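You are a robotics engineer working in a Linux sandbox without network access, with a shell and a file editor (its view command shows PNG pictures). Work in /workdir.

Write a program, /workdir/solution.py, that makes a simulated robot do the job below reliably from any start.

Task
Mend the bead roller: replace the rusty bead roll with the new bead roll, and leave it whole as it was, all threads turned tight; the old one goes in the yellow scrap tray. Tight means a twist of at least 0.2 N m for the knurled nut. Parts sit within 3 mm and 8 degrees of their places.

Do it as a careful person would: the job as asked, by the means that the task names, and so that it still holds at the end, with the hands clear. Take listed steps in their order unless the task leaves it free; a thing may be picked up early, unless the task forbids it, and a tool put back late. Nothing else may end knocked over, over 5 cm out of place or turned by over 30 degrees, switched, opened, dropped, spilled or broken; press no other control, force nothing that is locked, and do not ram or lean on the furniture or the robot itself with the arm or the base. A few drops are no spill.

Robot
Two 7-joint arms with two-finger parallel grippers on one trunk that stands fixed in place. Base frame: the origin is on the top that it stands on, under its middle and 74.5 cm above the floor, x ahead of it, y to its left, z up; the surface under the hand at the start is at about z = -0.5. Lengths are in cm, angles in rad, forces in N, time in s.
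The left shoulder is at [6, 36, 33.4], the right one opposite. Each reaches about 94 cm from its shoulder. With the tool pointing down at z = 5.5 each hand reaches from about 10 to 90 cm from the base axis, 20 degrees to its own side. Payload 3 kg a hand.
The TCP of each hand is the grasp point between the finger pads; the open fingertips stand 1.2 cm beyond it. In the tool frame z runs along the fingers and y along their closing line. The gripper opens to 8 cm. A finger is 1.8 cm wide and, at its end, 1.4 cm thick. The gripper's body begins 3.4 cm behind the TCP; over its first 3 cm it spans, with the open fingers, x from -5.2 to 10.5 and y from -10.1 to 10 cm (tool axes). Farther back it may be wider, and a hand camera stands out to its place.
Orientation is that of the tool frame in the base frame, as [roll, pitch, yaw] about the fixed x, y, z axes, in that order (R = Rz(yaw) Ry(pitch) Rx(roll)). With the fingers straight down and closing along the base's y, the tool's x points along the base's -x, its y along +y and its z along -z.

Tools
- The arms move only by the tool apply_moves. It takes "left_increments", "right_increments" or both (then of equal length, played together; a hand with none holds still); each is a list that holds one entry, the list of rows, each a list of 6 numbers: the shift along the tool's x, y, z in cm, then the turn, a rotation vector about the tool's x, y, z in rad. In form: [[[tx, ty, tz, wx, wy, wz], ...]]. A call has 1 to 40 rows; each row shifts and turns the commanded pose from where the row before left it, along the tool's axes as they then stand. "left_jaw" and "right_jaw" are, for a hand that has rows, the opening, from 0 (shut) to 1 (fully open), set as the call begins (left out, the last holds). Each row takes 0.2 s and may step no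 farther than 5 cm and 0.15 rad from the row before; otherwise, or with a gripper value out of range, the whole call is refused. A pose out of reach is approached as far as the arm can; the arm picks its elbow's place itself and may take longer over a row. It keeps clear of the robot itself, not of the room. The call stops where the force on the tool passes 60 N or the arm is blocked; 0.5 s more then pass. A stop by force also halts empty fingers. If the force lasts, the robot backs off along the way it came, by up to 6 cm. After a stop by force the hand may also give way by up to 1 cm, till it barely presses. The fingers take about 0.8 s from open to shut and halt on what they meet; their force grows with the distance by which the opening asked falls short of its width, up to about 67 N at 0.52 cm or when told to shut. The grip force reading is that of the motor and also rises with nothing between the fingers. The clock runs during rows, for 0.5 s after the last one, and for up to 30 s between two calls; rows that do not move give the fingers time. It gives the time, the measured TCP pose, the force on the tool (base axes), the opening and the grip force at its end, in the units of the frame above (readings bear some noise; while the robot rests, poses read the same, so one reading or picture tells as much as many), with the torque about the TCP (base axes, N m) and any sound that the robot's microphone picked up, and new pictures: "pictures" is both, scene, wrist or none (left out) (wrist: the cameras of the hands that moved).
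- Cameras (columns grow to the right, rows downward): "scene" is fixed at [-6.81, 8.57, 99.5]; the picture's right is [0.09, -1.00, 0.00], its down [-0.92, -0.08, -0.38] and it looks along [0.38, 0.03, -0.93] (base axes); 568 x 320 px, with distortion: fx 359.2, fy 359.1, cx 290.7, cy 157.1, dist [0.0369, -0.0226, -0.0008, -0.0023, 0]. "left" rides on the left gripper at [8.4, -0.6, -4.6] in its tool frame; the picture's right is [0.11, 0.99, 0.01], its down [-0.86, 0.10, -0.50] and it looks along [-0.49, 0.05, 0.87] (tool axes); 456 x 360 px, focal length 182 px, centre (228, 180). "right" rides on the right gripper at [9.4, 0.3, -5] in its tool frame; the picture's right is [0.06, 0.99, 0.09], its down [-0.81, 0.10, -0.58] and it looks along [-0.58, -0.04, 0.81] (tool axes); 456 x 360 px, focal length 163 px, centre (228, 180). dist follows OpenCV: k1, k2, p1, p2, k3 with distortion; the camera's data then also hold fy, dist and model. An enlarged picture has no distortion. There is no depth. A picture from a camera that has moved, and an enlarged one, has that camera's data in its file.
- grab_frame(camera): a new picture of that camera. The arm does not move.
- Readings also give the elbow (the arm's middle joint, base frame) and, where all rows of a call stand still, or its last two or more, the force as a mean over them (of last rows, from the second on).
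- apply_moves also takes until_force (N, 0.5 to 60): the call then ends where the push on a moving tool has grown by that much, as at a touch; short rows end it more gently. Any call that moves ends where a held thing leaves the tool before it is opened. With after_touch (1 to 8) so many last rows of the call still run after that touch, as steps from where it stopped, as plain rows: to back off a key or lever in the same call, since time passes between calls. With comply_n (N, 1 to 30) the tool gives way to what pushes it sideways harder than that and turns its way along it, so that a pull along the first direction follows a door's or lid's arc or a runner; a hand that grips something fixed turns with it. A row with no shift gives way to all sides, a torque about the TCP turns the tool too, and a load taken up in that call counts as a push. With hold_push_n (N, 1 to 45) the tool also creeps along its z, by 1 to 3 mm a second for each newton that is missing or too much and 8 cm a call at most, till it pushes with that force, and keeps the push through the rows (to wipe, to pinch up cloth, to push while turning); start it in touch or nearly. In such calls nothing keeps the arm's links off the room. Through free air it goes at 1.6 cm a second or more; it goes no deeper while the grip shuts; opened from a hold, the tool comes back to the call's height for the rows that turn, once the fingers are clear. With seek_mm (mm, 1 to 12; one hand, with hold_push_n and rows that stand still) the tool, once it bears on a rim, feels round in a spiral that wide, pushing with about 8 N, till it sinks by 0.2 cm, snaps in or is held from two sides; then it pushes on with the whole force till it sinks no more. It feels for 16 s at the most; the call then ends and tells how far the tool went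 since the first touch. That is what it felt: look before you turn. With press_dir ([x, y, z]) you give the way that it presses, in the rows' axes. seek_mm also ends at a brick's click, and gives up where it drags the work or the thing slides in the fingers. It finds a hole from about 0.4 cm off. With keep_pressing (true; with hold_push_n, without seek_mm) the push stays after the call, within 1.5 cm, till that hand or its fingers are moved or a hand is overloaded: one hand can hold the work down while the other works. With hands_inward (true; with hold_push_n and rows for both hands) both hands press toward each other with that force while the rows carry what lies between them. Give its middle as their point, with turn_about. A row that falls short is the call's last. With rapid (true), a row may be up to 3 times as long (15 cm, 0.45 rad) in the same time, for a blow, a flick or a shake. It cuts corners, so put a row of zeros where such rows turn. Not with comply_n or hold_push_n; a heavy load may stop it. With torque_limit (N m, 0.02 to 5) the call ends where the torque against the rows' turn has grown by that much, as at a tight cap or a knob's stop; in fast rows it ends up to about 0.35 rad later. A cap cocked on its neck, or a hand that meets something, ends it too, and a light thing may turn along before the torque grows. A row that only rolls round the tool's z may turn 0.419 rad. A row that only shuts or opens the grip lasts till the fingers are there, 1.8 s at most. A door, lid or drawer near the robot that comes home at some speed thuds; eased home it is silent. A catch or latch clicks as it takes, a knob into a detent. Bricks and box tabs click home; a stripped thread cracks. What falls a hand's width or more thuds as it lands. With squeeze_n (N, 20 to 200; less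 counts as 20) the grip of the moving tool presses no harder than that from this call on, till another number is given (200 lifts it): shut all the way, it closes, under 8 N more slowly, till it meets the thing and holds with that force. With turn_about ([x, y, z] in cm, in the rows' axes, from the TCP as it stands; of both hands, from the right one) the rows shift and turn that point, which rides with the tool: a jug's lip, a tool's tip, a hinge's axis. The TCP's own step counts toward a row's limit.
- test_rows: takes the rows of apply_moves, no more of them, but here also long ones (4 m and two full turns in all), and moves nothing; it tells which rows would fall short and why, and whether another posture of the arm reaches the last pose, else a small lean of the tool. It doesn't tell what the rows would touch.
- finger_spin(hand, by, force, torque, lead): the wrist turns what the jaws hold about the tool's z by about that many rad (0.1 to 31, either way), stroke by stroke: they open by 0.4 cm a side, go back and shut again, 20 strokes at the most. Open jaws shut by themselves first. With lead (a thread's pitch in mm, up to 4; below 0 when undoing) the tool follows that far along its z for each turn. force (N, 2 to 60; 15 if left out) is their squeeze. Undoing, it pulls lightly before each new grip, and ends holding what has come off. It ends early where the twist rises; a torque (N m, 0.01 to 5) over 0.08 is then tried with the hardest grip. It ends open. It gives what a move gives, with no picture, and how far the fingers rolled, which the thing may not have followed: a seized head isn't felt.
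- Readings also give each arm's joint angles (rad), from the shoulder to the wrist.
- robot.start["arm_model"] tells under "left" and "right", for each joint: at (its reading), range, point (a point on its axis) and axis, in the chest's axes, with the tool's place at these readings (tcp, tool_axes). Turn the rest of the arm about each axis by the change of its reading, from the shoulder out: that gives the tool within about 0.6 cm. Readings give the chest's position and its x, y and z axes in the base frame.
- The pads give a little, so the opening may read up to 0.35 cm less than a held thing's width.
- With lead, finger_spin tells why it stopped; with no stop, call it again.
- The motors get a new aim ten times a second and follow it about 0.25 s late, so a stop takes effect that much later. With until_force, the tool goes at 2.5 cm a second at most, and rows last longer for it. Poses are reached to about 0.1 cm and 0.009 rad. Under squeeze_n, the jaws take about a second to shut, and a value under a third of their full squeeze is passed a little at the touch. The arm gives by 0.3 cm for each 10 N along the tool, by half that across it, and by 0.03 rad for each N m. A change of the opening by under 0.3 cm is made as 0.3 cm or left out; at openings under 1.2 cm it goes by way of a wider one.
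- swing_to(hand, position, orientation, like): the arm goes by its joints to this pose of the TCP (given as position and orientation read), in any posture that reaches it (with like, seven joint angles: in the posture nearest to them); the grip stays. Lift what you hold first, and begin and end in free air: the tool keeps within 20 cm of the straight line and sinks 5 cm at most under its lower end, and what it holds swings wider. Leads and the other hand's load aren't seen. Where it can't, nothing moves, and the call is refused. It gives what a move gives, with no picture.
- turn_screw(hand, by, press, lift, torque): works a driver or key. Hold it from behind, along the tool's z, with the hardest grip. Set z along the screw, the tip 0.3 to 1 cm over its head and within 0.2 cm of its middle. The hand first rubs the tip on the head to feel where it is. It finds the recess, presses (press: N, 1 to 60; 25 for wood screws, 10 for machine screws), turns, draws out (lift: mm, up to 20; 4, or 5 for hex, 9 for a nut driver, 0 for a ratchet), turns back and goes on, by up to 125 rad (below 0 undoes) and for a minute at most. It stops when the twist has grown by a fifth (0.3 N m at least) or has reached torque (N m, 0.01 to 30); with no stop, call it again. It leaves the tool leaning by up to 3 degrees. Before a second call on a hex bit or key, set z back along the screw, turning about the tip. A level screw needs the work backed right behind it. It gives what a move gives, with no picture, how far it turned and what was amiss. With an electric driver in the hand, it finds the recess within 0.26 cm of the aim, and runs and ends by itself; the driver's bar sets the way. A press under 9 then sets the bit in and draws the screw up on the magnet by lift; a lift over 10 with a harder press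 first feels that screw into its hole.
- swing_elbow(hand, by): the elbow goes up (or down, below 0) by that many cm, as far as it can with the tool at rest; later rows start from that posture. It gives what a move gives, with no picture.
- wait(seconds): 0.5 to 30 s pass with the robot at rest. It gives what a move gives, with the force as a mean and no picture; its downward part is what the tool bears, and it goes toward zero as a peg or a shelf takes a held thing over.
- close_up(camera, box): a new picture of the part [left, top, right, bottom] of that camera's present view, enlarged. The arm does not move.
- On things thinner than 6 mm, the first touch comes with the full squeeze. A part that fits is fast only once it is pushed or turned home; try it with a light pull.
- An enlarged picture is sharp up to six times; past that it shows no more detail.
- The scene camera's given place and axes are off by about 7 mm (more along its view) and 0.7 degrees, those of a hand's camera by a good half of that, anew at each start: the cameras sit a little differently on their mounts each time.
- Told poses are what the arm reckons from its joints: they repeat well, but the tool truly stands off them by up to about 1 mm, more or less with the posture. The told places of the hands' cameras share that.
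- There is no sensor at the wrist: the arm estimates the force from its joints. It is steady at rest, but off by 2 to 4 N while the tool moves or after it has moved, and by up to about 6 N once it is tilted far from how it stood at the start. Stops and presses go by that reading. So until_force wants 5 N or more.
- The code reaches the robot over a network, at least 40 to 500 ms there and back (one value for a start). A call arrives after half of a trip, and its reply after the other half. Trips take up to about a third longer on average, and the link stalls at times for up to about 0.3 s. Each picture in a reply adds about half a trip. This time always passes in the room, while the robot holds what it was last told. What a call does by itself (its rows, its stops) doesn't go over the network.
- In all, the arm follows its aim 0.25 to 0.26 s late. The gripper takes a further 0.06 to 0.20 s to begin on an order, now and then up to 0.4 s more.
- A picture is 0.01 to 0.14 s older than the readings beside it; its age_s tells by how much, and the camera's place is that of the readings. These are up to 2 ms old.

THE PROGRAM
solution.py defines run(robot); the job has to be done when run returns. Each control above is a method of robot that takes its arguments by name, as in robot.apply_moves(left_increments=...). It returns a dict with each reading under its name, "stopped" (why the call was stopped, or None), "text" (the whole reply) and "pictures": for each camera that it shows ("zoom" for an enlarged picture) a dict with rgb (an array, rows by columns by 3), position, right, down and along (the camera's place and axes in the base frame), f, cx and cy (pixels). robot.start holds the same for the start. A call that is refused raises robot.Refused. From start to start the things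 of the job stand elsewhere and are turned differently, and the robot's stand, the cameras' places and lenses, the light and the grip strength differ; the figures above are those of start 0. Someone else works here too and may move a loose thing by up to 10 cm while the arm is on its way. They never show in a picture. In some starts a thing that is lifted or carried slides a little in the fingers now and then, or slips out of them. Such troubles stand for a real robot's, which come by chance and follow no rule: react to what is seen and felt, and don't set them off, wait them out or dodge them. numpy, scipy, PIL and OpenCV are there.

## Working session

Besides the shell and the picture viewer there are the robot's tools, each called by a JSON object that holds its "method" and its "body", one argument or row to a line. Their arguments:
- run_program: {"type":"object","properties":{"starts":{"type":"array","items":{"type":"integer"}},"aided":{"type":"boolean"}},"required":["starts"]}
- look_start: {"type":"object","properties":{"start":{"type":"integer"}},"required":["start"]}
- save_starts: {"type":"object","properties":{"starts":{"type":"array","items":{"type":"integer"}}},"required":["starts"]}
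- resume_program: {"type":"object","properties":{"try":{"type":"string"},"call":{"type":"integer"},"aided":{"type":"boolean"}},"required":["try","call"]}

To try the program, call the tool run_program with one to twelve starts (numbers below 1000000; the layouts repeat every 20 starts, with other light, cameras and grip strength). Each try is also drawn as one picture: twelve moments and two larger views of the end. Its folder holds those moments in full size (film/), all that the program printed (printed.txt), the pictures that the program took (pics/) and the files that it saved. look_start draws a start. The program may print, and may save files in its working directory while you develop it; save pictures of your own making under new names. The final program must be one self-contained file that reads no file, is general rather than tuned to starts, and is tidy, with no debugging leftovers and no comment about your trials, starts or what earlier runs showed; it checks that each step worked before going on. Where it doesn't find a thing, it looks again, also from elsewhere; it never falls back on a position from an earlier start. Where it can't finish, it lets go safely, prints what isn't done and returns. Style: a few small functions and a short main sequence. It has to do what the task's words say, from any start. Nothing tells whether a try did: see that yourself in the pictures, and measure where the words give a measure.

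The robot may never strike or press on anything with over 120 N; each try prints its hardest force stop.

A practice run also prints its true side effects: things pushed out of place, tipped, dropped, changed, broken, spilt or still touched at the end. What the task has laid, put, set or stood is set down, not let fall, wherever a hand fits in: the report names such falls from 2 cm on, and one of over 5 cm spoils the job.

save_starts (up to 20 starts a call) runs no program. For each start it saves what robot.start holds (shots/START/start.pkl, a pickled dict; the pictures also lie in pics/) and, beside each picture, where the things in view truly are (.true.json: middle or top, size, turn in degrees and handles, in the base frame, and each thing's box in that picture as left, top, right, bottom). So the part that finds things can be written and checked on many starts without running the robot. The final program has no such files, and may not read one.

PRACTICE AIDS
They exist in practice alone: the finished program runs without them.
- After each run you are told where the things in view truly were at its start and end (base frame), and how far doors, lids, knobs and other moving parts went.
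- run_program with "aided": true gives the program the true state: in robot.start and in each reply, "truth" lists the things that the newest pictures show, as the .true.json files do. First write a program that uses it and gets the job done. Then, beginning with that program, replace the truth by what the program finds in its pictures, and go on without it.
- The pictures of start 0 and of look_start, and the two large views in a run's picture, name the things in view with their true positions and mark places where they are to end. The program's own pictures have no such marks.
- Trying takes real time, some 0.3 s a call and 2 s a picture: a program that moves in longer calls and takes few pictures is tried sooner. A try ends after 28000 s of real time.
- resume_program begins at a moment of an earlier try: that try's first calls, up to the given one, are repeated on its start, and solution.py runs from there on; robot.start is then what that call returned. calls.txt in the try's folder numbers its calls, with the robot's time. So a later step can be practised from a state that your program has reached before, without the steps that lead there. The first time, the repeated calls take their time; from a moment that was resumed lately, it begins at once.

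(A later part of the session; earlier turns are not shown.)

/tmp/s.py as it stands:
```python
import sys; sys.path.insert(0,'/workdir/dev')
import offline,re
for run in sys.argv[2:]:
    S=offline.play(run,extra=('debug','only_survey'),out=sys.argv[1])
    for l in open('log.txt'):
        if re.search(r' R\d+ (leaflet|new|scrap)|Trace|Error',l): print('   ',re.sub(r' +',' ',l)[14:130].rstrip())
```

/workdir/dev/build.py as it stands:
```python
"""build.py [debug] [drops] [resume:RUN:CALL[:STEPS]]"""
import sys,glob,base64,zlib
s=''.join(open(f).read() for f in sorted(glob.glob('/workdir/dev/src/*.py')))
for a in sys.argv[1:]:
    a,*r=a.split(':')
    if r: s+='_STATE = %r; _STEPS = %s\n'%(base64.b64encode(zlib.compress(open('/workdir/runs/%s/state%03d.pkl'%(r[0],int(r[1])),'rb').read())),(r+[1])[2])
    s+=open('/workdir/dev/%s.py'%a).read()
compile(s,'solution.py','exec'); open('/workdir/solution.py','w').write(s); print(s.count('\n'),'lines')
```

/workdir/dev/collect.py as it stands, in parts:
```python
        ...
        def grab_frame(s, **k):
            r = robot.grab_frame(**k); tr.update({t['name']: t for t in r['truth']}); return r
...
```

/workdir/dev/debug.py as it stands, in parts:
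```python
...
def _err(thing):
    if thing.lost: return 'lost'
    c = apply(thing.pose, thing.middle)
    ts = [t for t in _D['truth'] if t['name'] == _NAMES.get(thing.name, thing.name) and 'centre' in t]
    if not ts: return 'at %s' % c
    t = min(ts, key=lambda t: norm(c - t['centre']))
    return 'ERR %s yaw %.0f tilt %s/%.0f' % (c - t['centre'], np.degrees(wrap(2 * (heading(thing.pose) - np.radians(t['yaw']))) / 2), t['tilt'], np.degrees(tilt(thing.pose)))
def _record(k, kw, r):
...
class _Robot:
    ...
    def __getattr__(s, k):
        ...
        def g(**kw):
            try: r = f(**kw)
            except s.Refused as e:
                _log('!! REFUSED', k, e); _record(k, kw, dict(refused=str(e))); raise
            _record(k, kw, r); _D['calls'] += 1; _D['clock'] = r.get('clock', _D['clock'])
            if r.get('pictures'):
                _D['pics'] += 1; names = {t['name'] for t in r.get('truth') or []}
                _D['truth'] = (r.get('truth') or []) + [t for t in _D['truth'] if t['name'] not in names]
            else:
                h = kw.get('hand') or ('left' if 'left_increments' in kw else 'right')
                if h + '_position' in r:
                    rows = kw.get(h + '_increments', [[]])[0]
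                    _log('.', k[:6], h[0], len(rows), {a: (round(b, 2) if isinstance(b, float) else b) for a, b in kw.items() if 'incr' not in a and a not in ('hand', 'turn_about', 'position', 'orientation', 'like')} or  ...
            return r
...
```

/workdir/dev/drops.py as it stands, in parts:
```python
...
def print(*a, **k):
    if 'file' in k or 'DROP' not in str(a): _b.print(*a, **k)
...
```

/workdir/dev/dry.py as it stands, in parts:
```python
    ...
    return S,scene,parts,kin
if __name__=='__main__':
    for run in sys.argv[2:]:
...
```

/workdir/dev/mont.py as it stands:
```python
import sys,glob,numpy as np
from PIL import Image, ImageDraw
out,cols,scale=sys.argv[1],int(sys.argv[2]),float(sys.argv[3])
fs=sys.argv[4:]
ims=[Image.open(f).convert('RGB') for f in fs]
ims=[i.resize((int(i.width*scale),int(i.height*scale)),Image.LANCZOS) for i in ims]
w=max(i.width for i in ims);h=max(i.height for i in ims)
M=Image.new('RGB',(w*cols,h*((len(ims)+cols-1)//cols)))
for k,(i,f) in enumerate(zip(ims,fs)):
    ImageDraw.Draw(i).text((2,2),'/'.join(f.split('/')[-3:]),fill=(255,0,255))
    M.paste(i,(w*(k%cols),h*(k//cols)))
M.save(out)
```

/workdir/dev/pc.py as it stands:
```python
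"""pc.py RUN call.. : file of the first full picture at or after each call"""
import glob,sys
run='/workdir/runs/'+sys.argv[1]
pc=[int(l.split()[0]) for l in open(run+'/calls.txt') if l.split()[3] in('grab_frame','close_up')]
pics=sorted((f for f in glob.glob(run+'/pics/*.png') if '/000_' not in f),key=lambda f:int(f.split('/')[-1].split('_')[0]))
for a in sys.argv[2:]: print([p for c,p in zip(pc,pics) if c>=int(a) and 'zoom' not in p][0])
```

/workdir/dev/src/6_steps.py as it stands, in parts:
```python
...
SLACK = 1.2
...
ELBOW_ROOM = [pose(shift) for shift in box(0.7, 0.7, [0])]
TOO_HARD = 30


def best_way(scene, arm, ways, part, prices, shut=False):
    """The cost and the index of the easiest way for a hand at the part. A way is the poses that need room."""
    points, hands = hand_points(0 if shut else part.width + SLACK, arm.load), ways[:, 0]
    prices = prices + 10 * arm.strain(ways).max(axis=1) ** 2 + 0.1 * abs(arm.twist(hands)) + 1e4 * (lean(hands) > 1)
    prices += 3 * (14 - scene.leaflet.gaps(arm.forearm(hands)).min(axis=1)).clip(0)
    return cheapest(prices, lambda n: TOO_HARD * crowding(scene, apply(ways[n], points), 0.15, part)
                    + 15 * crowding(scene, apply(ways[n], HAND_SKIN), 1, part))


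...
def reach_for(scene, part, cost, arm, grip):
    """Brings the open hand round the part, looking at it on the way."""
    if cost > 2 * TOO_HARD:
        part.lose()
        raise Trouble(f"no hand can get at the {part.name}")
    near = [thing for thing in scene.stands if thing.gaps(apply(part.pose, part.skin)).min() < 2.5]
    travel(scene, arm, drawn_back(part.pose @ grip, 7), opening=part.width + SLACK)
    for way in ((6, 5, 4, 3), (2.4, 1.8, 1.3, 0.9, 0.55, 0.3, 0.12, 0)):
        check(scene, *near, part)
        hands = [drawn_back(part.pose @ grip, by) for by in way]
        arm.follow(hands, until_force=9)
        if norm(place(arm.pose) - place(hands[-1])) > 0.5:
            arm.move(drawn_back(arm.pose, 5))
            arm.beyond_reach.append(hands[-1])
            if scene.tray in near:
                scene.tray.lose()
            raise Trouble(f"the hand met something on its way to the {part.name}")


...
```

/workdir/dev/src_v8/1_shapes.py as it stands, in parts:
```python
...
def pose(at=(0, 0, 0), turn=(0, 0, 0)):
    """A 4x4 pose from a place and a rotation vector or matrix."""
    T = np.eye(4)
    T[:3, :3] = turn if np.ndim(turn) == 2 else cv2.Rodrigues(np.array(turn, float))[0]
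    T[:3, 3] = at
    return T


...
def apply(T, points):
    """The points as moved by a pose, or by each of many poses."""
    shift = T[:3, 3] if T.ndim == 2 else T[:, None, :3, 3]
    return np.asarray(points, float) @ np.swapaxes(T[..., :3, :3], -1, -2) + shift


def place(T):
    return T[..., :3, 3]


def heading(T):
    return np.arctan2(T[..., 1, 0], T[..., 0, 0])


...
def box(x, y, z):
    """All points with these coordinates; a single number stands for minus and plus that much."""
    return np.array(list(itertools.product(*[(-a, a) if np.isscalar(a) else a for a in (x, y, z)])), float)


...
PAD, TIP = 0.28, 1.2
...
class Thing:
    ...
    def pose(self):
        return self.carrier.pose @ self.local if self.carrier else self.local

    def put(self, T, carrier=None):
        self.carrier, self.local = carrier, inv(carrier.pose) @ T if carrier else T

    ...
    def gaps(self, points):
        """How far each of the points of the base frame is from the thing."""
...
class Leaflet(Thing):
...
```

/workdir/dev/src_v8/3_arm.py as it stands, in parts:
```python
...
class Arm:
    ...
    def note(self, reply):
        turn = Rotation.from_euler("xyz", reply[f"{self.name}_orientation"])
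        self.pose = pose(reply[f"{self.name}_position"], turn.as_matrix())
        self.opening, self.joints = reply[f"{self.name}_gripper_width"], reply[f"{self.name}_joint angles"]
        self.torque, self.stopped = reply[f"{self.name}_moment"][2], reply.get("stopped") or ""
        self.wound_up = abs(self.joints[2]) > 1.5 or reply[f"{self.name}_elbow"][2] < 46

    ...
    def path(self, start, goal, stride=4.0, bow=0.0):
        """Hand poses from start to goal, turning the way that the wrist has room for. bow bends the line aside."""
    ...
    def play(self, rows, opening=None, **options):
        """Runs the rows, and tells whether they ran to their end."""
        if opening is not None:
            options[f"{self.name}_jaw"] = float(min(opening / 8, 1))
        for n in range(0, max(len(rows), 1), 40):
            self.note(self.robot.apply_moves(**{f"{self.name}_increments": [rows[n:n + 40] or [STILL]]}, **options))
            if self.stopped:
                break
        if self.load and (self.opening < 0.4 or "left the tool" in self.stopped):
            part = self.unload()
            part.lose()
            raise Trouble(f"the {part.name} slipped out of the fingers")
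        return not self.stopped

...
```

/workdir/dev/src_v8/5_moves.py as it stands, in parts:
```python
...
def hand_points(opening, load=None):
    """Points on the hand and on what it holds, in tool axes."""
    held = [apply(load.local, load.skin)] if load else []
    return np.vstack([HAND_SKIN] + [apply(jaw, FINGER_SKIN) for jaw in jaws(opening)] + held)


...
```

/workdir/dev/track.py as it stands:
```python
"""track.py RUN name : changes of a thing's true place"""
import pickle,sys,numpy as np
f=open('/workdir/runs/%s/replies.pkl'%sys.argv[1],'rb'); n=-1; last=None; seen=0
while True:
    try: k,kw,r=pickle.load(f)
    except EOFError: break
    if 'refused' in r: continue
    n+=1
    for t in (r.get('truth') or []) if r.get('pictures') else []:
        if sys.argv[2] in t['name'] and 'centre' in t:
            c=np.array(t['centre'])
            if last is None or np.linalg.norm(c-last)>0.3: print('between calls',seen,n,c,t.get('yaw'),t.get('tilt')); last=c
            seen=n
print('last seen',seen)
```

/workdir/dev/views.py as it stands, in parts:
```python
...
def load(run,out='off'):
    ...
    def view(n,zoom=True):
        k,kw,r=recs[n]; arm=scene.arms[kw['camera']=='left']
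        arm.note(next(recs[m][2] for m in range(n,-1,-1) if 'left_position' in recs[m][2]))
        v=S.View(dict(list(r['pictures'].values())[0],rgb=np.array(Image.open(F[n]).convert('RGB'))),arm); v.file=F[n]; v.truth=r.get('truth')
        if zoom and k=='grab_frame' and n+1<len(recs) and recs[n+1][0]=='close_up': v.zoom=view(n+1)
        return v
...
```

```bash
cd /workdir && cat > dev/paths.py <<'E'
"""paths.py RUN.. [-c call] : least gap of hand / forearm / load to the leaflet along each commanded path"""
import sys,glob,pickle,types,re,numpy as np
from scipy.spatial.transform import Rotation as R
S=types.ModuleType('S'); exec(''.join(open(f).read() for f in sorted(glob.glob('/workdir/dev/src/*.py'))),S.__dict__)
np.set_printoptions(precision=1,suppress=True,linewidth=200)
def calls(run):
    f=open('/workdir/runs/%s/replies.pkl'%run,'rb'); n=-1; prev=None
    while True:
        try: k,kw,r=pickle.load(f)
        except EOFError: return
        if 'refused' in r: continue
        n+=1
        if k=='apply_moves':
            h='left' if 'left_increments' in kw else 'right'
            T=S.pose(prev[h+'_position'],R.from_euler('xyz',prev[h+'_orientation']).as_matrix()); P=[T]
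            for row in kw[h+'_increments'][0]: P.append(P[-1]@S.pose(row[:3],row[3:]))
            yield n,h,np.array(P),kw,r,prev
        if 'left_position' in r: prev=r
def leaflet(run):
    st=pickle.load(open(sorted(glob.glob('/workdir/runs/%s/state*.pkl'%run))[0],'rb')); pts,local,*_=st['things'][3]
    L=S.Leaflet('l','grey',pts); L.put(local); return L
if __name__=='__main__':
    run,c=sys.argv[1],int(sys.argv[2]); L=leaflet(run); print(S.apply(L.pose,L.points).tolist().__class__, S.apply(L.pose,L.points).round(1).tolist())
    for n,h,P,kw,r,prev in calls(run):
        if n==c:
            print('dt',r['clock']-prev['clock'], [l for l in r['text'].split('\n') if 'short' in l or 'longer' in l or 'heard' in l])
            for T in P: print(S.place(T),'yaw %.0f'%np.degrees(S.heading(T)),'hand %.1f'%L.gaps(S.apply(T,S.hand_points(3))).min(),'bar %.1f'%L.gaps(S.apply(T,S.box(np.linspace(-9.6,9.6,20),1.5,[1.4]))).min())
E
python3 dev/paths.py 043_start127 816; python3 dev/paths.py 043_start120 1249; python3 dev/paths.py 043_start127 62;  python3 dev/paths.py 043_start124 269
```

```text
<class 'list'> [[41.7, 33.8, -0.4], [61.6, 31.6, -0.4], [54.4, 32.4, 26.6], [37.1, -7.8, -0.4], [57.0, -10.0, -0.4], [49.9, -9.2, 26.6]]
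dt 8.700000000000045 []
[42.7 51.7  3.2] yaw -150 hand 8.2 bar 11.0
[42.7 51.7  6.9] yaw -150 hand 8.2 bar 11.0
[42.7 51.7 10.7] yaw -150 hand 8.2 bar 11.0
[42.7 51.7 14.4] yaw -150 hand 8.2 bar 11.0
[42.7 51.7 18.2] yaw -150 hand 8.2 bar 11.0
[42.7 51.7 21.9] yaw -150 hand 8.2 bar 11.0
[42.7 51.7 25.7] yaw -150 hand 8.2 bar 11.0
[42.7 51.7 29.4] yaw -150 hand 8.2 bar 11.0
[42.7 51.7 33.2] yaw -150 hand 9.9 bar 11.0
[42.8 47.9 32. ] yaw -158 hand 8.7 bar 8.3
[42.7 44.2 30.8] yaw -166 hand 6.2 bar 6.7
[42.6 40.5 29.6] yaw -174 hand 3.6 bar 4.3
[42.2 36.9 28.4] yaw 178 hand 3.0 bar 2.9
[41.5 33.4 27.2] yaw 170 hand 3.0 bar 2.6
[40.6 30.  26. ] yaw 162 hand 3.0 bar 2.6
[39.3 26.7 24.8] yaw 154 hand 3.0 bar 3.1
[37.7 23.6 23.6] yaw 146 hand 3.0 bar 3.1
<class 'list'> [[43.2, 26.6, -0.3], [62.6, 26.3, -0.3], [55.6, 26.4, 26.3], [42.7, -15.5, -0.3], [62.2, -15.7, -0.3], [55.2, -15.6, 26.3]]
dt 6.799999999999727 []
[ 45.9 -33.6   2.9] yaw 169 hand 7.5 bar 14.8
[ 45.9 -33.6   5.4] yaw 169 hand 7.5 bar 14.8
[ 43.2 -30.8   6.3] yaw 174 hand 4.8 bar 12.8
[ 40.7 -27.9   7.3] yaw 179 hand 3.0 bar 10.9
[ 38.2 -25.    8.2] yaw -176 hand 3.0 bar 7.3
[ 36.  -22.    9.2] yaw -171 hand 3.3 bar 3.5
[ 34.1 -18.9  10.1] yaw -166 hand 3.2 bar 2.9
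[ 32.4 -15.7  11.1] yaw -161 hand 4.5 bar 3.6
[ 31.1 -12.4  12. ] yaw -156 hand 5.4 bar 3.2
[30.1 -8.9 13. ] yaw -150 hand 5.5 bar 3.6
[29.4 -5.3 13.9] yaw -145 hand 5.6 bar 4.7
[29.  -1.6 14.9] yaw -140 hand 5.5 bar 5.6
[28.8  2.1 15.8] yaw -135 hand 5.2 bar 6.4
[28.7  6.  16.8] yaw -130 hand 4.8 bar 7.0
<class 'list'> [[41.7, 33.8, -0.4], [61.6, 31.6, -0.4], [54.4, 32.4, 26.6], [37.1, -7.8, -0.4], [57.0, -10.0, -0.4], [49.9, -9.2, 26.6]]
dt 5.5 []
[28.2  1.9 13.7] yaw -175 hand 4.0 bar 3.2
[28.2  1.9 16.2] yaw -175 hand 4.0 bar 3.2
[28.2  1.9 18.7] yaw -175 hand 4.0 bar 3.2
[30.2  5.2 19. ] yaw -169 hand 3.1 bar 3.4
[32.3  8.4 19.3] yaw -163 hand 3.1 bar 3.0
[34.1 11.7 19.6] yaw -157 hand 3.0 bar 3.0
[35.8 15.  19.9] yaw -150 hand 3.0 bar 3.3
[37.3 18.3 20.2] yaw -144 hand 3.0 bar 3.3
[38.5 21.7 20.5] yaw -138 hand 3.0 bar 3.1
<class 'list'> [[43.5, 38.4, -0.1], [63.4, 38.2, -0.1], [56.2, 38.3, 26.8], [43.0, -3.6, -0.1], [62.9, -3.9, -0.1], [55.8, -3.8, 26.8]]
dt 36.19999999999999 []
[ 57.9 -19.   10.3] yaw -2 hand 4.8 bar 13.5
[ 58.3 -19.6  10.1] yaw -8 hand 5.2 bar 13.1
[ 58.7 -20.3  10. ] yaw -15 hand 5.7 bar 12.7
[ 59.1 -20.9   9.9] yaw -21 hand 6.2 bar 12.4
[ 59.5 -21.5   9.8] yaw -27 hand 6.8 bar 12.1
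[ 59.8 -22.    9.6] yaw -33 hand 7.4 bar 11.9
[ 60.2 -22.5   9.5] yaw -40 hand 8.0 bar 11.7
[ 60.5 -22.9   9.4] yaw -46 hand 8.7 bar 11.6
[ 60.8 -23.3   9.3] yaw -52 hand 8.3 bar 11.5
[ 61.1 -23.6   9.1] yaw -58 hand 7.8 bar 11.5
[ 61.4 -23.8   9. ] yaw -65 hand 7.1 bar 11.5
[ 61.6 -24.    8.9] yaw -71 hand 6.5 bar 11.6
[ 61.9 -24.1   8.8] yaw -77 hand 5.6 bar 11.7
[ 62.1 -24.    8.6] yaw -83 hand 4.8 bar 11.8
[ 62.2 -23.9   8.5] yaw -90 hand 4.1 bar 11.9
[ 62.4 -23.8   8.4] yaw -96 hand 3.3 bar 11.8
[ 62.5 -23.5   8.2] yaw -102 hand 3.3 bar 11.7
[ 62.6 -23.2   8.1] yaw -108 hand 3.1 bar 11.6
[ 62.7 -22.7   8. ] yaw -115 hand 3.0 bar 11.5
[ 62.8 -22.3   7.9] yaw -121 hand 3.2 bar 11.4
[ 62.8 -21.7   7.7] yaw -127 hand 3.5 bar 11.3
[ 62.8 -21.1   7.6] yaw -134 hand 4.5 bar 11.3
[ 62.8 -20.5   7.5] yaw -140 hand 3.5 bar 11.2
[ 62.8 -19.8   7.3] yaw -146 hand 3.1 bar 11.1
[ 62.8 -19.1   7.2] yaw -152 hand 3.2 bar 11.0
[ 62.8 -18.3   7.1] yaw -159 hand 3.0 bar 10.9
[ 62.8 -17.6   7. ] yaw -165 hand 3.0 bar 10.7
```

```bash
cd /workdir
cat > solution.py <<'E'
def run(robot):
    robot.wait(seconds=2)
    print([t["centre"] for t in robot.grab_frame(camera="scene")["truth"] if "leaflet" in t["name"]])
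E
```

```text
(no output)
```

{"method": "resume_program", "body": {
  "try": "043_start127",
  "call": 816,
  "aided": true
}}

```text
start 127: the program ran to its end; ended at 1978 s after 2 calls; force stops 0; side effects: br bridge is still touched; br block1 was dropped, not set down; br bridge was dropped, not set down; br nut1 was dropped, not set down; picture: runs/047_start127/film.png
truly, at the start (base frame, cm): bead roller frame middle [26.4, 15.1, 5.2], turned -75.0 degrees; new bead roll middle [25.9, 40.6, 2.8], turned -161.0 degrees; bridge bar middle [26.4, 15.1, 9.3], turned -75.0 degrees; bearing keeper middle [25.1, 19.7, 7.7], turned -75.0 degrees; bearing keeper middle [27.6, 10.5, 7.7], turned -75.0 degrees; knurled nut middle [24.4, 22.4, 10.4], turned 170.0 degrees; knurled nut middle [28.3, 7.8, 10.5], turned 177.0 degrees; rusty bead roll middle [26.4, 15.1, 5.9], turned -75.0 degrees; bead roller leaflet middle [49.1, 11.8, 13.2], turned -96.0 degrees; roll rest middle [25.3, 42.3, 1.6], turned -89.0 degrees
truly, at the end (base frame, cm): bead roller frame middle [26.1, 9.3, 5.2], turned -75.0 degrees; new bead roll middle [26.1, 9.3, 5.9], turned 105.0 degrees; bridge bar middle [37.8, 23.7, 22.8], turned -34.0 degrees; bearing keeper middle [24.8, 13.8, 7.7], turned 105.0 degrees; bearing keeper middle [27.4, 4.7, 7.7], turned 105.0 degrees; knurled nut middle [34.7, -6.4, 0.6], turned 117.0 degrees; knurled nut middle [41.9, -21.0, 0.6], turned -153.0 degrees; rusty bead roll middle [23.6, -15.9, 2.0], turned -61.0 degrees; yellow scrap tray top [22.3, -16.0, 0.3], turned -75.0 degrees; bead roller leaflet middle [50.0, 11.6, 13.2], turned -99.0 degrees; roll rest middle [25.0, 42.2, 1.6], turned -89.0 degrees
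[[50.0, 11.6, 13.2]]
```

```bash
cd /workdir && python3 dev/build.py && cmp solution.py /tmp/clean_v8.py && echo restored; for r in runs/03[3489]_start* runs/040_start*; do n=$(python3 dev/track.py $(basename $r) leaflet | grep -c between); [ $n -gt 1 ] && { echo $r; python3 dev/track.py $(basename $r) leaflet; }; done; echo checked $(ls -d runs/03[3489]_start* runs/040_start* | wc -l)
```

```text
1590 lines
restored
checked 50
```

```bash
cd /workdir
cat dev/views.py; ls runs/043_start117/state* | tr '\n' ' '; python3 dev/mont.py /tmp/m.png 3 1 $(python3 dev/pc.py 043_start117 322 324 328)
python3 - <<'E'
import glob,re
# picks of a part next to the tray
n=0
for f in sorted(glob.glob('/workdir/runs/0[34][0-9]_start*/log.txt')):
    if int(f.split('/')[-2][:3])<36: continue
    L=open(f).read().split('\n')
    for i,l in enumerate(L):
        if '> lift' in l and any('scrap tray OK' in x for x in L[i-6:i]):
            w=re.search(r' w ([\d.]+)',L[i-1]); F=re.search(r'F (\[.*?\])',L[i+1]); n+=1
            print(f.split('/')[-2],l.split()[1],' '.join(l.split()[5:]),w and w[1],F and F[1],end=' | ')
print(n)
E
```

```text
"""load(run) -> S, scene, parts, view(n): scene after the survey (with vision intact) and any recorded picture as a View"""
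import sys; sys.path.insert(0,'/workdir/dev')
import offline, numpy as np
from PIL import Image
def load(run,out='off'):
    S=offline.module(out=out); tape=offline.Tape(run); files=list(tape.pics); scene=S.Scene(S._Robot(tape)); travel=S.travel
    def taped(scene,arm,goal,**k):
        while tape.recs[tape.n+1][0] in('apply_moves','swing_to'):
            if tape.recs[tape.n+1][0]=='swing_to': tape.n+=1
            else: arm.play([S.STILL])
    S.travel=taped; parts=S.survey(scene); S.travel=travel
    recs=[r for r in tape.recs if 'refused' not in r[2]]
    idx=[n for n,r in enumerate(recs) if n and r[2]['pictures']]; F=dict(zip(idx,files))
    def view(n,zoom=True):
        k,kw,r=recs[n]; arm=scene.arms[kw['camera']=='left']
        arm.note(next(recs[m][2] for m in range(n,-1,-1) if 'left_position' in recs[m][2]))
        v=S.View(dict(list(r['pictures'].values())[0],rgb=np.array(Image.open(F[n]).convert('RGB'))),arm); v.file=F[n]; v.truth=r.get('truth')
        if zoom and k=='grab_frame' and n+1<len(recs) and recs[n+1][0]=='close_up': v.zoom=view(n+1)
        return v
    def round_after(n): return [view(m) for m in [m for m in idx if m>n and recs[m][0]=='grab_frame'][:4]]
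    view.round=round_after; view.recs=recs
    return S,scene,parts,view
runs/043_start117/state025.pkl runs/043_start117/state074.pkl runs/043_start117/state095.pkl runs/043_start117/state1096.pkl runs/043_start117/state144.pkl runs/043_start117/state168.pkl runs/043_start117/state178.pkl runs/043_start117/state199.pkl runs/043_start117/state212.pkl runs/043_start117/state233.pkl runs/043_start117/state246.pkl runs/043_start117/state286.pkl runs/043_start117/state296.pkl runs/043_start117/state329.pkl runs/043_start117/state362.pkl runs/043_start117/state409.pkl runs/043_start117/state424.pkl runs/043_start117/state434.pkl runs/043_start117/state462.pkl runs/043_start117/state500.pkl runs/043_start117/state527.pkl runs/043_start117/state540.pkl runs/043_start117/state584.pkl runs/043_start117/state597.pkl runs/043_start117/state641.pkl runs/043_start117/state665.pkl runs/043_start117/state732.pkl runs/043_start117/state745.pkl runs/043_start117/state907.pkl runs/043_start117/state931.pkl runs/043_start117/state943.pkl 036_start75 438 rusty roll 3.12 [-1.   0.3 -7.7] | 036_start76 586 rusty roll 1.09 [ 1.3  0.2 -3.2] | 036_start78 367 rusty roll 2.98 [-0.7  0.4 -5.6] | 036_start82 512 rusty roll 2.16 [  2.1  -2.5 -13.1] | 036_start83 202 bridge bar 2.96 [-0.2 -1.1 -1.8] | 043_start117 326 rusty roll 1.94 [-2.2  1.9 -7.9] | 043_start119 196 bridge bar 2.88 [ 1.7  0.9 -4.4] | 043_start119 249 keeper 2.33 [ 0.3  0.6 -1.3] | 043_start119 433 rusty roll 3.04 [ 1.3  1.1 -5.3] | 043_start119 661 keeper 2.76 [ 0.6  1.3 -2.2] | 043_start119 734 bridge bar 2.88 [ 0.8  0.6 -3.9] | 043_start120 156 knurled nut 2.95 [ 1.1 -1.9  1.3] | 043_start120 465 rusty roll 3.1 [ 1.6  0.5 -0.3] | 043_start120 1277 bridge bar 2.92 [ 1.   1.1 -1.9] | 043_start121 243 bridge bar 2.97 [ 2.   0.5 -5.3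] | 043_start121 700 keeper 2.76 [-0.2  0.9 -0.5] | 043_start127 200 bridge bar 2.8 [-1.4  0.9 -4.7] | 043_start127 388 rusty roll 2.97 [-2.9 -1.3 -4. ] | 043_start127 1200 knurled nut 2.66 [-1.4 -2.9 -3. ] | 043_start128 280 keeper 2.04 [-0.5  0.1 -1.1] | 20
```

View /tmp/m.png

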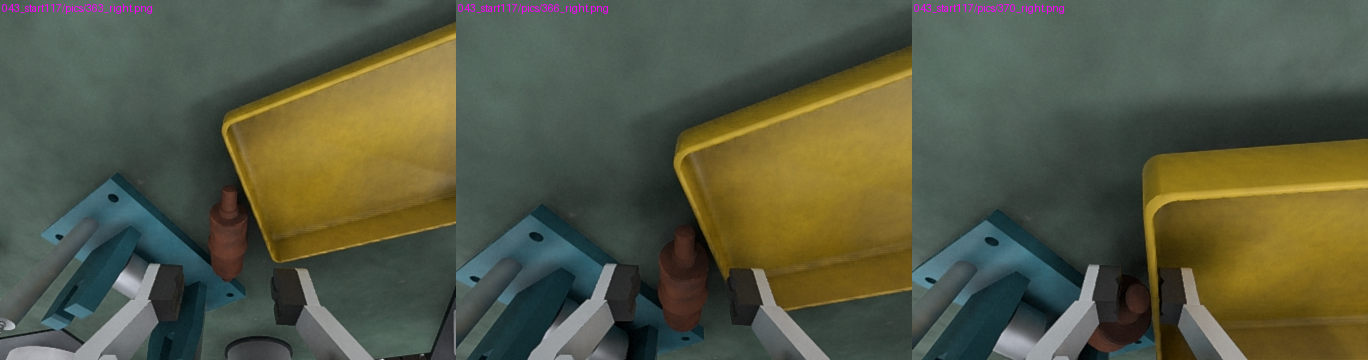

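```bash
cd /workdir && ls dev/src && grep -n "def best_way" dev/src/*.py && python3 - <<'E'
import sys,glob; sys.path.insert(0,'/workdir/dev'); from edit import *
print(open('/workdir/dev/edit.py').read())
f=[f for f in glob.glob('/workdir/dev/src/*.py') if 'def best_way' in open(f).read()][0]
s=open(f).read()
old='''    points, hands = hand_points(0 if shut else part.width + SLACK, arm.load), ways[:, 0]
'''
new=old+'''    if not (shut or part.carrier):
        points = np.vstack([points, BETWEEN_JAWS * (1, part.width, 1)])
'''
assert s.count(old)==1; s=s.replace(old,new)
old='TOO_HARD = 30\n'; assert s.count(old)==1
s=s.replace(old,'BETWEEN_JAWS = box(0.8, np.linspace(-0.55, 0.55, 13), (0, TIP))\n'+old)
old='the hand met something on its way to the {part.name}'; assert s.count(old)==1
s=s.replace(old,'the hand has stopped short of the {part.name}')
open(f,'w').write(s)
E
diff -r dev/src_v8 dev/src; python3 dev/build.py debug resume:043_start117:296:1
```

```text
1_shapes.py
2_pictures.py
3_arm.py
4_scene.py
5_moves.py
6_steps.py
dev/src/6_steps.py:13:def best_way(scene, arm, ways, part, prices, shut=False):
def sub(p,a,b,c):
    p='/workdir/dev/src/'+p; s=open(p).read(); i=s.index(a); j=s.index(b,i) if b else len(s); open(p,'w').write(s[:i]+c+s[j:])
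def rep(p,a,c):
    p='/workdir/dev/src/'+p; s=open(p).read(); assert s.count(a)==1,(a,s.count(a)); open(p,'w').write(s.replace(a,c))

diff -r dev/src_v8/6_steps.py dev/src/6_steps.py
9a10
> BETWEEN_JAWS = box(0.8, np.linspace(-0.55, 0.55, 13), (0, TIP))
15a17,18
>     if not (shut or part.carrier):
>         points = np.vstack([points, BETWEEN_JAWS * (1, part.width, 1)])
61c64
<             raise Trouble(f"the hand met something on its way to the {part.name}")
---
>             raise Trouble(f"the hand has stopped short of the {part.name}")
1740 lines
```

{"method": "resume_program", "body": {
  "try": "043_start117",
  "call": 296,
  "aided": true
}}

```text
start 117: the program ran to its end; ended at 781 s after 70 calls; force stops 0; side effects: br block1 was dropped, not set down; picture: runs/048_start117/film.png
truly, at the start (base frame, cm): bead roller frame middle [25.1, 5.2, 5.0], turned -163.0 degrees; new bead roll middle [34.2, 34.6, 2.6], turned 22.0 degrees; bridge bar middle [25.1, 5.2, 9.1], turned -163.0 degrees; bearing keeper middle [29.7, 6.6, 7.5], turned -163.0 degrees; bearing keeper middle [20.6, 3.8, 7.5], turned -163.0 degrees; knurled nut middle [32.5, 7.5, 10.2], turned -163.0 degrees; knurled nut middle [17.8, 2.9, 10.2], turned -163.0 degrees; rusty bead roll middle [25.1, 5.2, 5.7], turned -163.0 degrees; yellow scrap tray top [31.5, -15.1, 0.1], turned -90.0 degrees; bead roller leaflet middle [55.6, 21.2, 12.9], turned -79.0 degrees; roll rest middle [33.3, 36.5, 1.4], turned -51.0 degrees; scrap tray middle [31.5, -15.1, 1.2], turned -90.0 degrees
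truly, at the end (base frame, cm): bead roller frame middle [25.0, 5.2, 5.0], turned -162.0 degrees; new bead roll middle [34.2, 34.6, 2.6], turned 22.0 degrees; bridge bar middle [49.7, -19.4, 0.1], turned 157.0 degrees; bearing keeper middle [57.0, -15.0, 0.8], turned 165.0 degrees; bearing keeper middle [50.5, -12.9, 0.8], turned 155.0 degrees; knurled nut middle [46.1, -11.2, 0.3], turned -67.0 degrees; knurled nut middle [32.9, 21.0, 0.3], turned -77.0 degrees; rusty bead roll middle [31.5, -15.3, 1.9], turned 151.0 degrees; yellow scrap tray top [31.5, -15.8, 0.1], turned -87.0 degrees; roll rest middle [33.3, 36.5, 1.4], turned -51.0 degrees; shop rag middle [49.4, 90.3, 16.7], its own corners [[44.0, 96.5, 15.9], [50.9, 98.1, 16.0], [61.7, 89.8, 18.5], [46.2, 77.9, 16.1]], 53% lying open; orange t-shirt middle [15.8, 78.8, 3.8], its own corners (two of the hem, then the upper outer ends) [[4.9, 77.9, 0.4], [17.4, 80.1, -0.2], [7.0, 67.7, 0.7], [7.5, 85.0, -0.2]], the middle of its top edge [27.8, 77.7, 0.2], 13% lying open
The bead roller is mended.
clock 780 calls 67 pics 31 real 197 cpu 49
```

```bash
cd /workdir && python3 dev/build.py && grep -v " \. apply\| \. swing" runs/048_start117/log.txt | cut -c1-150 | head -50
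```

```text
1593 lines
   0.0   0  > find rusty roll
 638.5   9   > inspect rusty roll
 660.0  24    R001 rusty roll OK 4 4 ERR [0.04 0.   0.12] yaw -1 tilt 5/8 1.6s [0.86 0.99] [0.87 0.98] [0.28 0.73]
 660.0  24    = inspect 1.0
 660.0  24  grip 62.4 right [25.06 -3.05  1.63] in part [2.38 0.09 0.27] lean 0.21 twist 0.95 strain 0.35 clear -0.03 14.4s
 660.0  24  > turn_over rusty roll
 660.0  24   > drag_out rusty roll
 690.1  26    m002 rusty roll OK - sc [0.9  0.97] d [ 0.01 -0.05  0.01] [0.0, 0.001, -0.002] ERR [ 0.05 -0.05  0.13] yaw -1 tilt 5/8 #0 3.0s
 708.7  30  > find rusty roll
 723.3  39   > inspect rusty roll
 739.5  51    R003 rusty roll OK 4 4 ERR [-0.06  0.02  0.08] yaw -0 tilt 12/4 1.5s [0.88 0.99] [0.86 0.99] [0.32 0.85]
 739.5  51    = inspect 1.0
 739.5  51  grip 1.7 right [35.55 -1.74  1.65] in part [ 1.57 -0.    0.28] lean 0.07 twist 1.12 strain 0.00 clear 0.39 0.1s
 739.5  51  > scrap rusty roll
 739.5  51   grip 1.7 right [35.55 -1.74  1.65] in part [ 1.57 -0.    0.28] lean 0.07 twist 1.12 strain 0.00 clear 0.39 0.1s
 739.5  51   grip 1.7 right [35.55 -1.74  1.65] in part [ 1.57 -0.    0.28] lean 0.07 twist 1.12 strain 0.00 clear 0.39 0.1s
 739.5  51   > reach_for rusty roll right
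 744.9  53    m004 bead roller OK - sc [0.92 0.71] d [0.08 0.04 0.01] [0.0, 0.0, 0.0] ERR [ 0.1  -0.03 -0.04] yaw -0 tilt 0/0 #0 0.1s
 744.9  53    m005 scrap tray OK - sc [0.76 1.  ] d [ 0.12 -0.23  0.03] [0.0, 0.0, 0.047] ERR [0.07 0.31 0.04] yaw -0 tilt 0/0 #0 0.0s
 744.9  53    m006 rusty roll OK - sc [0.89 1.  ] d [ 0.03 -0.02 -0.01] [-0.0, -0.006, 0.0] ERR [-0.03  0.    0.06] yaw -0 tilt 12/4 #0 3.2s
 750.7  55    m007 bead roller OK - sc [0.94 0.97] d [ 0.02 -0.   -0.01] [0.0, 0.0, -0.0] ERR [ 0.12 -0.03 -0.05] yaw -0 tilt 0/0 #0 0.1s
 750.7  55    m008 scrap tray OK - sc [0.59 1.  ] d [-0.02  0.03 -0.02] [0.0, 0.0, 0.019] ERR [0.05 0.35 0.02] yaw 1 tilt 0/0 #0 0.0s
 750.7  55    m009 rusty roll OK - sc [0.89 1.  ] d [ 0.01  0.   -0.05] [-0.0, -0.004, 0.001] ERR [-0.02  0.    0.02] yaw 0 tilt 12/3 #0 3.5s
 758.2  57   > lift right rusty roll
 760.0  59   m010 rusty roll OK right sc [0.93 1.  ] d [ 0.02 -0.01 -0.  ] [0.0, 0.011, 0.002] ERR [0.05 0.03 0.06] yaw 0 tilt 12/4 #0 0.1s
 762.7  61   m011 scrap tray OK - sc [0.72 1.  ] d [-0.08 -0.01 -0.02] [0.0, 0.0, -0.02] ERR [-0.03  0.34 -0.  ] yaw -0 tilt 0/0 #0 0.1s
 762.7  62   m012 rusty roll OK right sc [0.91 1.  ] d [-0.01  0.    0.01] [0.0, 0.002, 0.0] ERR [ 0.01 -0.02  0.05] yaw 0 tilt 2/9 #0 2.1s
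 767.0  63   > lower right
 770.3  64    = lower -0.087
 771.7  66   m013 rusty roll OK - sc [0.88 1.  ] d [-0.06  0.18 -0.03] [-0.001, -0.068, 0.016] ERR [-0.    0.02 -0.04] yaw -0 tilt 5/4 #1 3.3s
 771.7  66  > withdraw
```

```bash
cd /workdir && cp -r dev/src dev/src_v9 && python3 dev/build.py debug
```

```text
1716 lines
```

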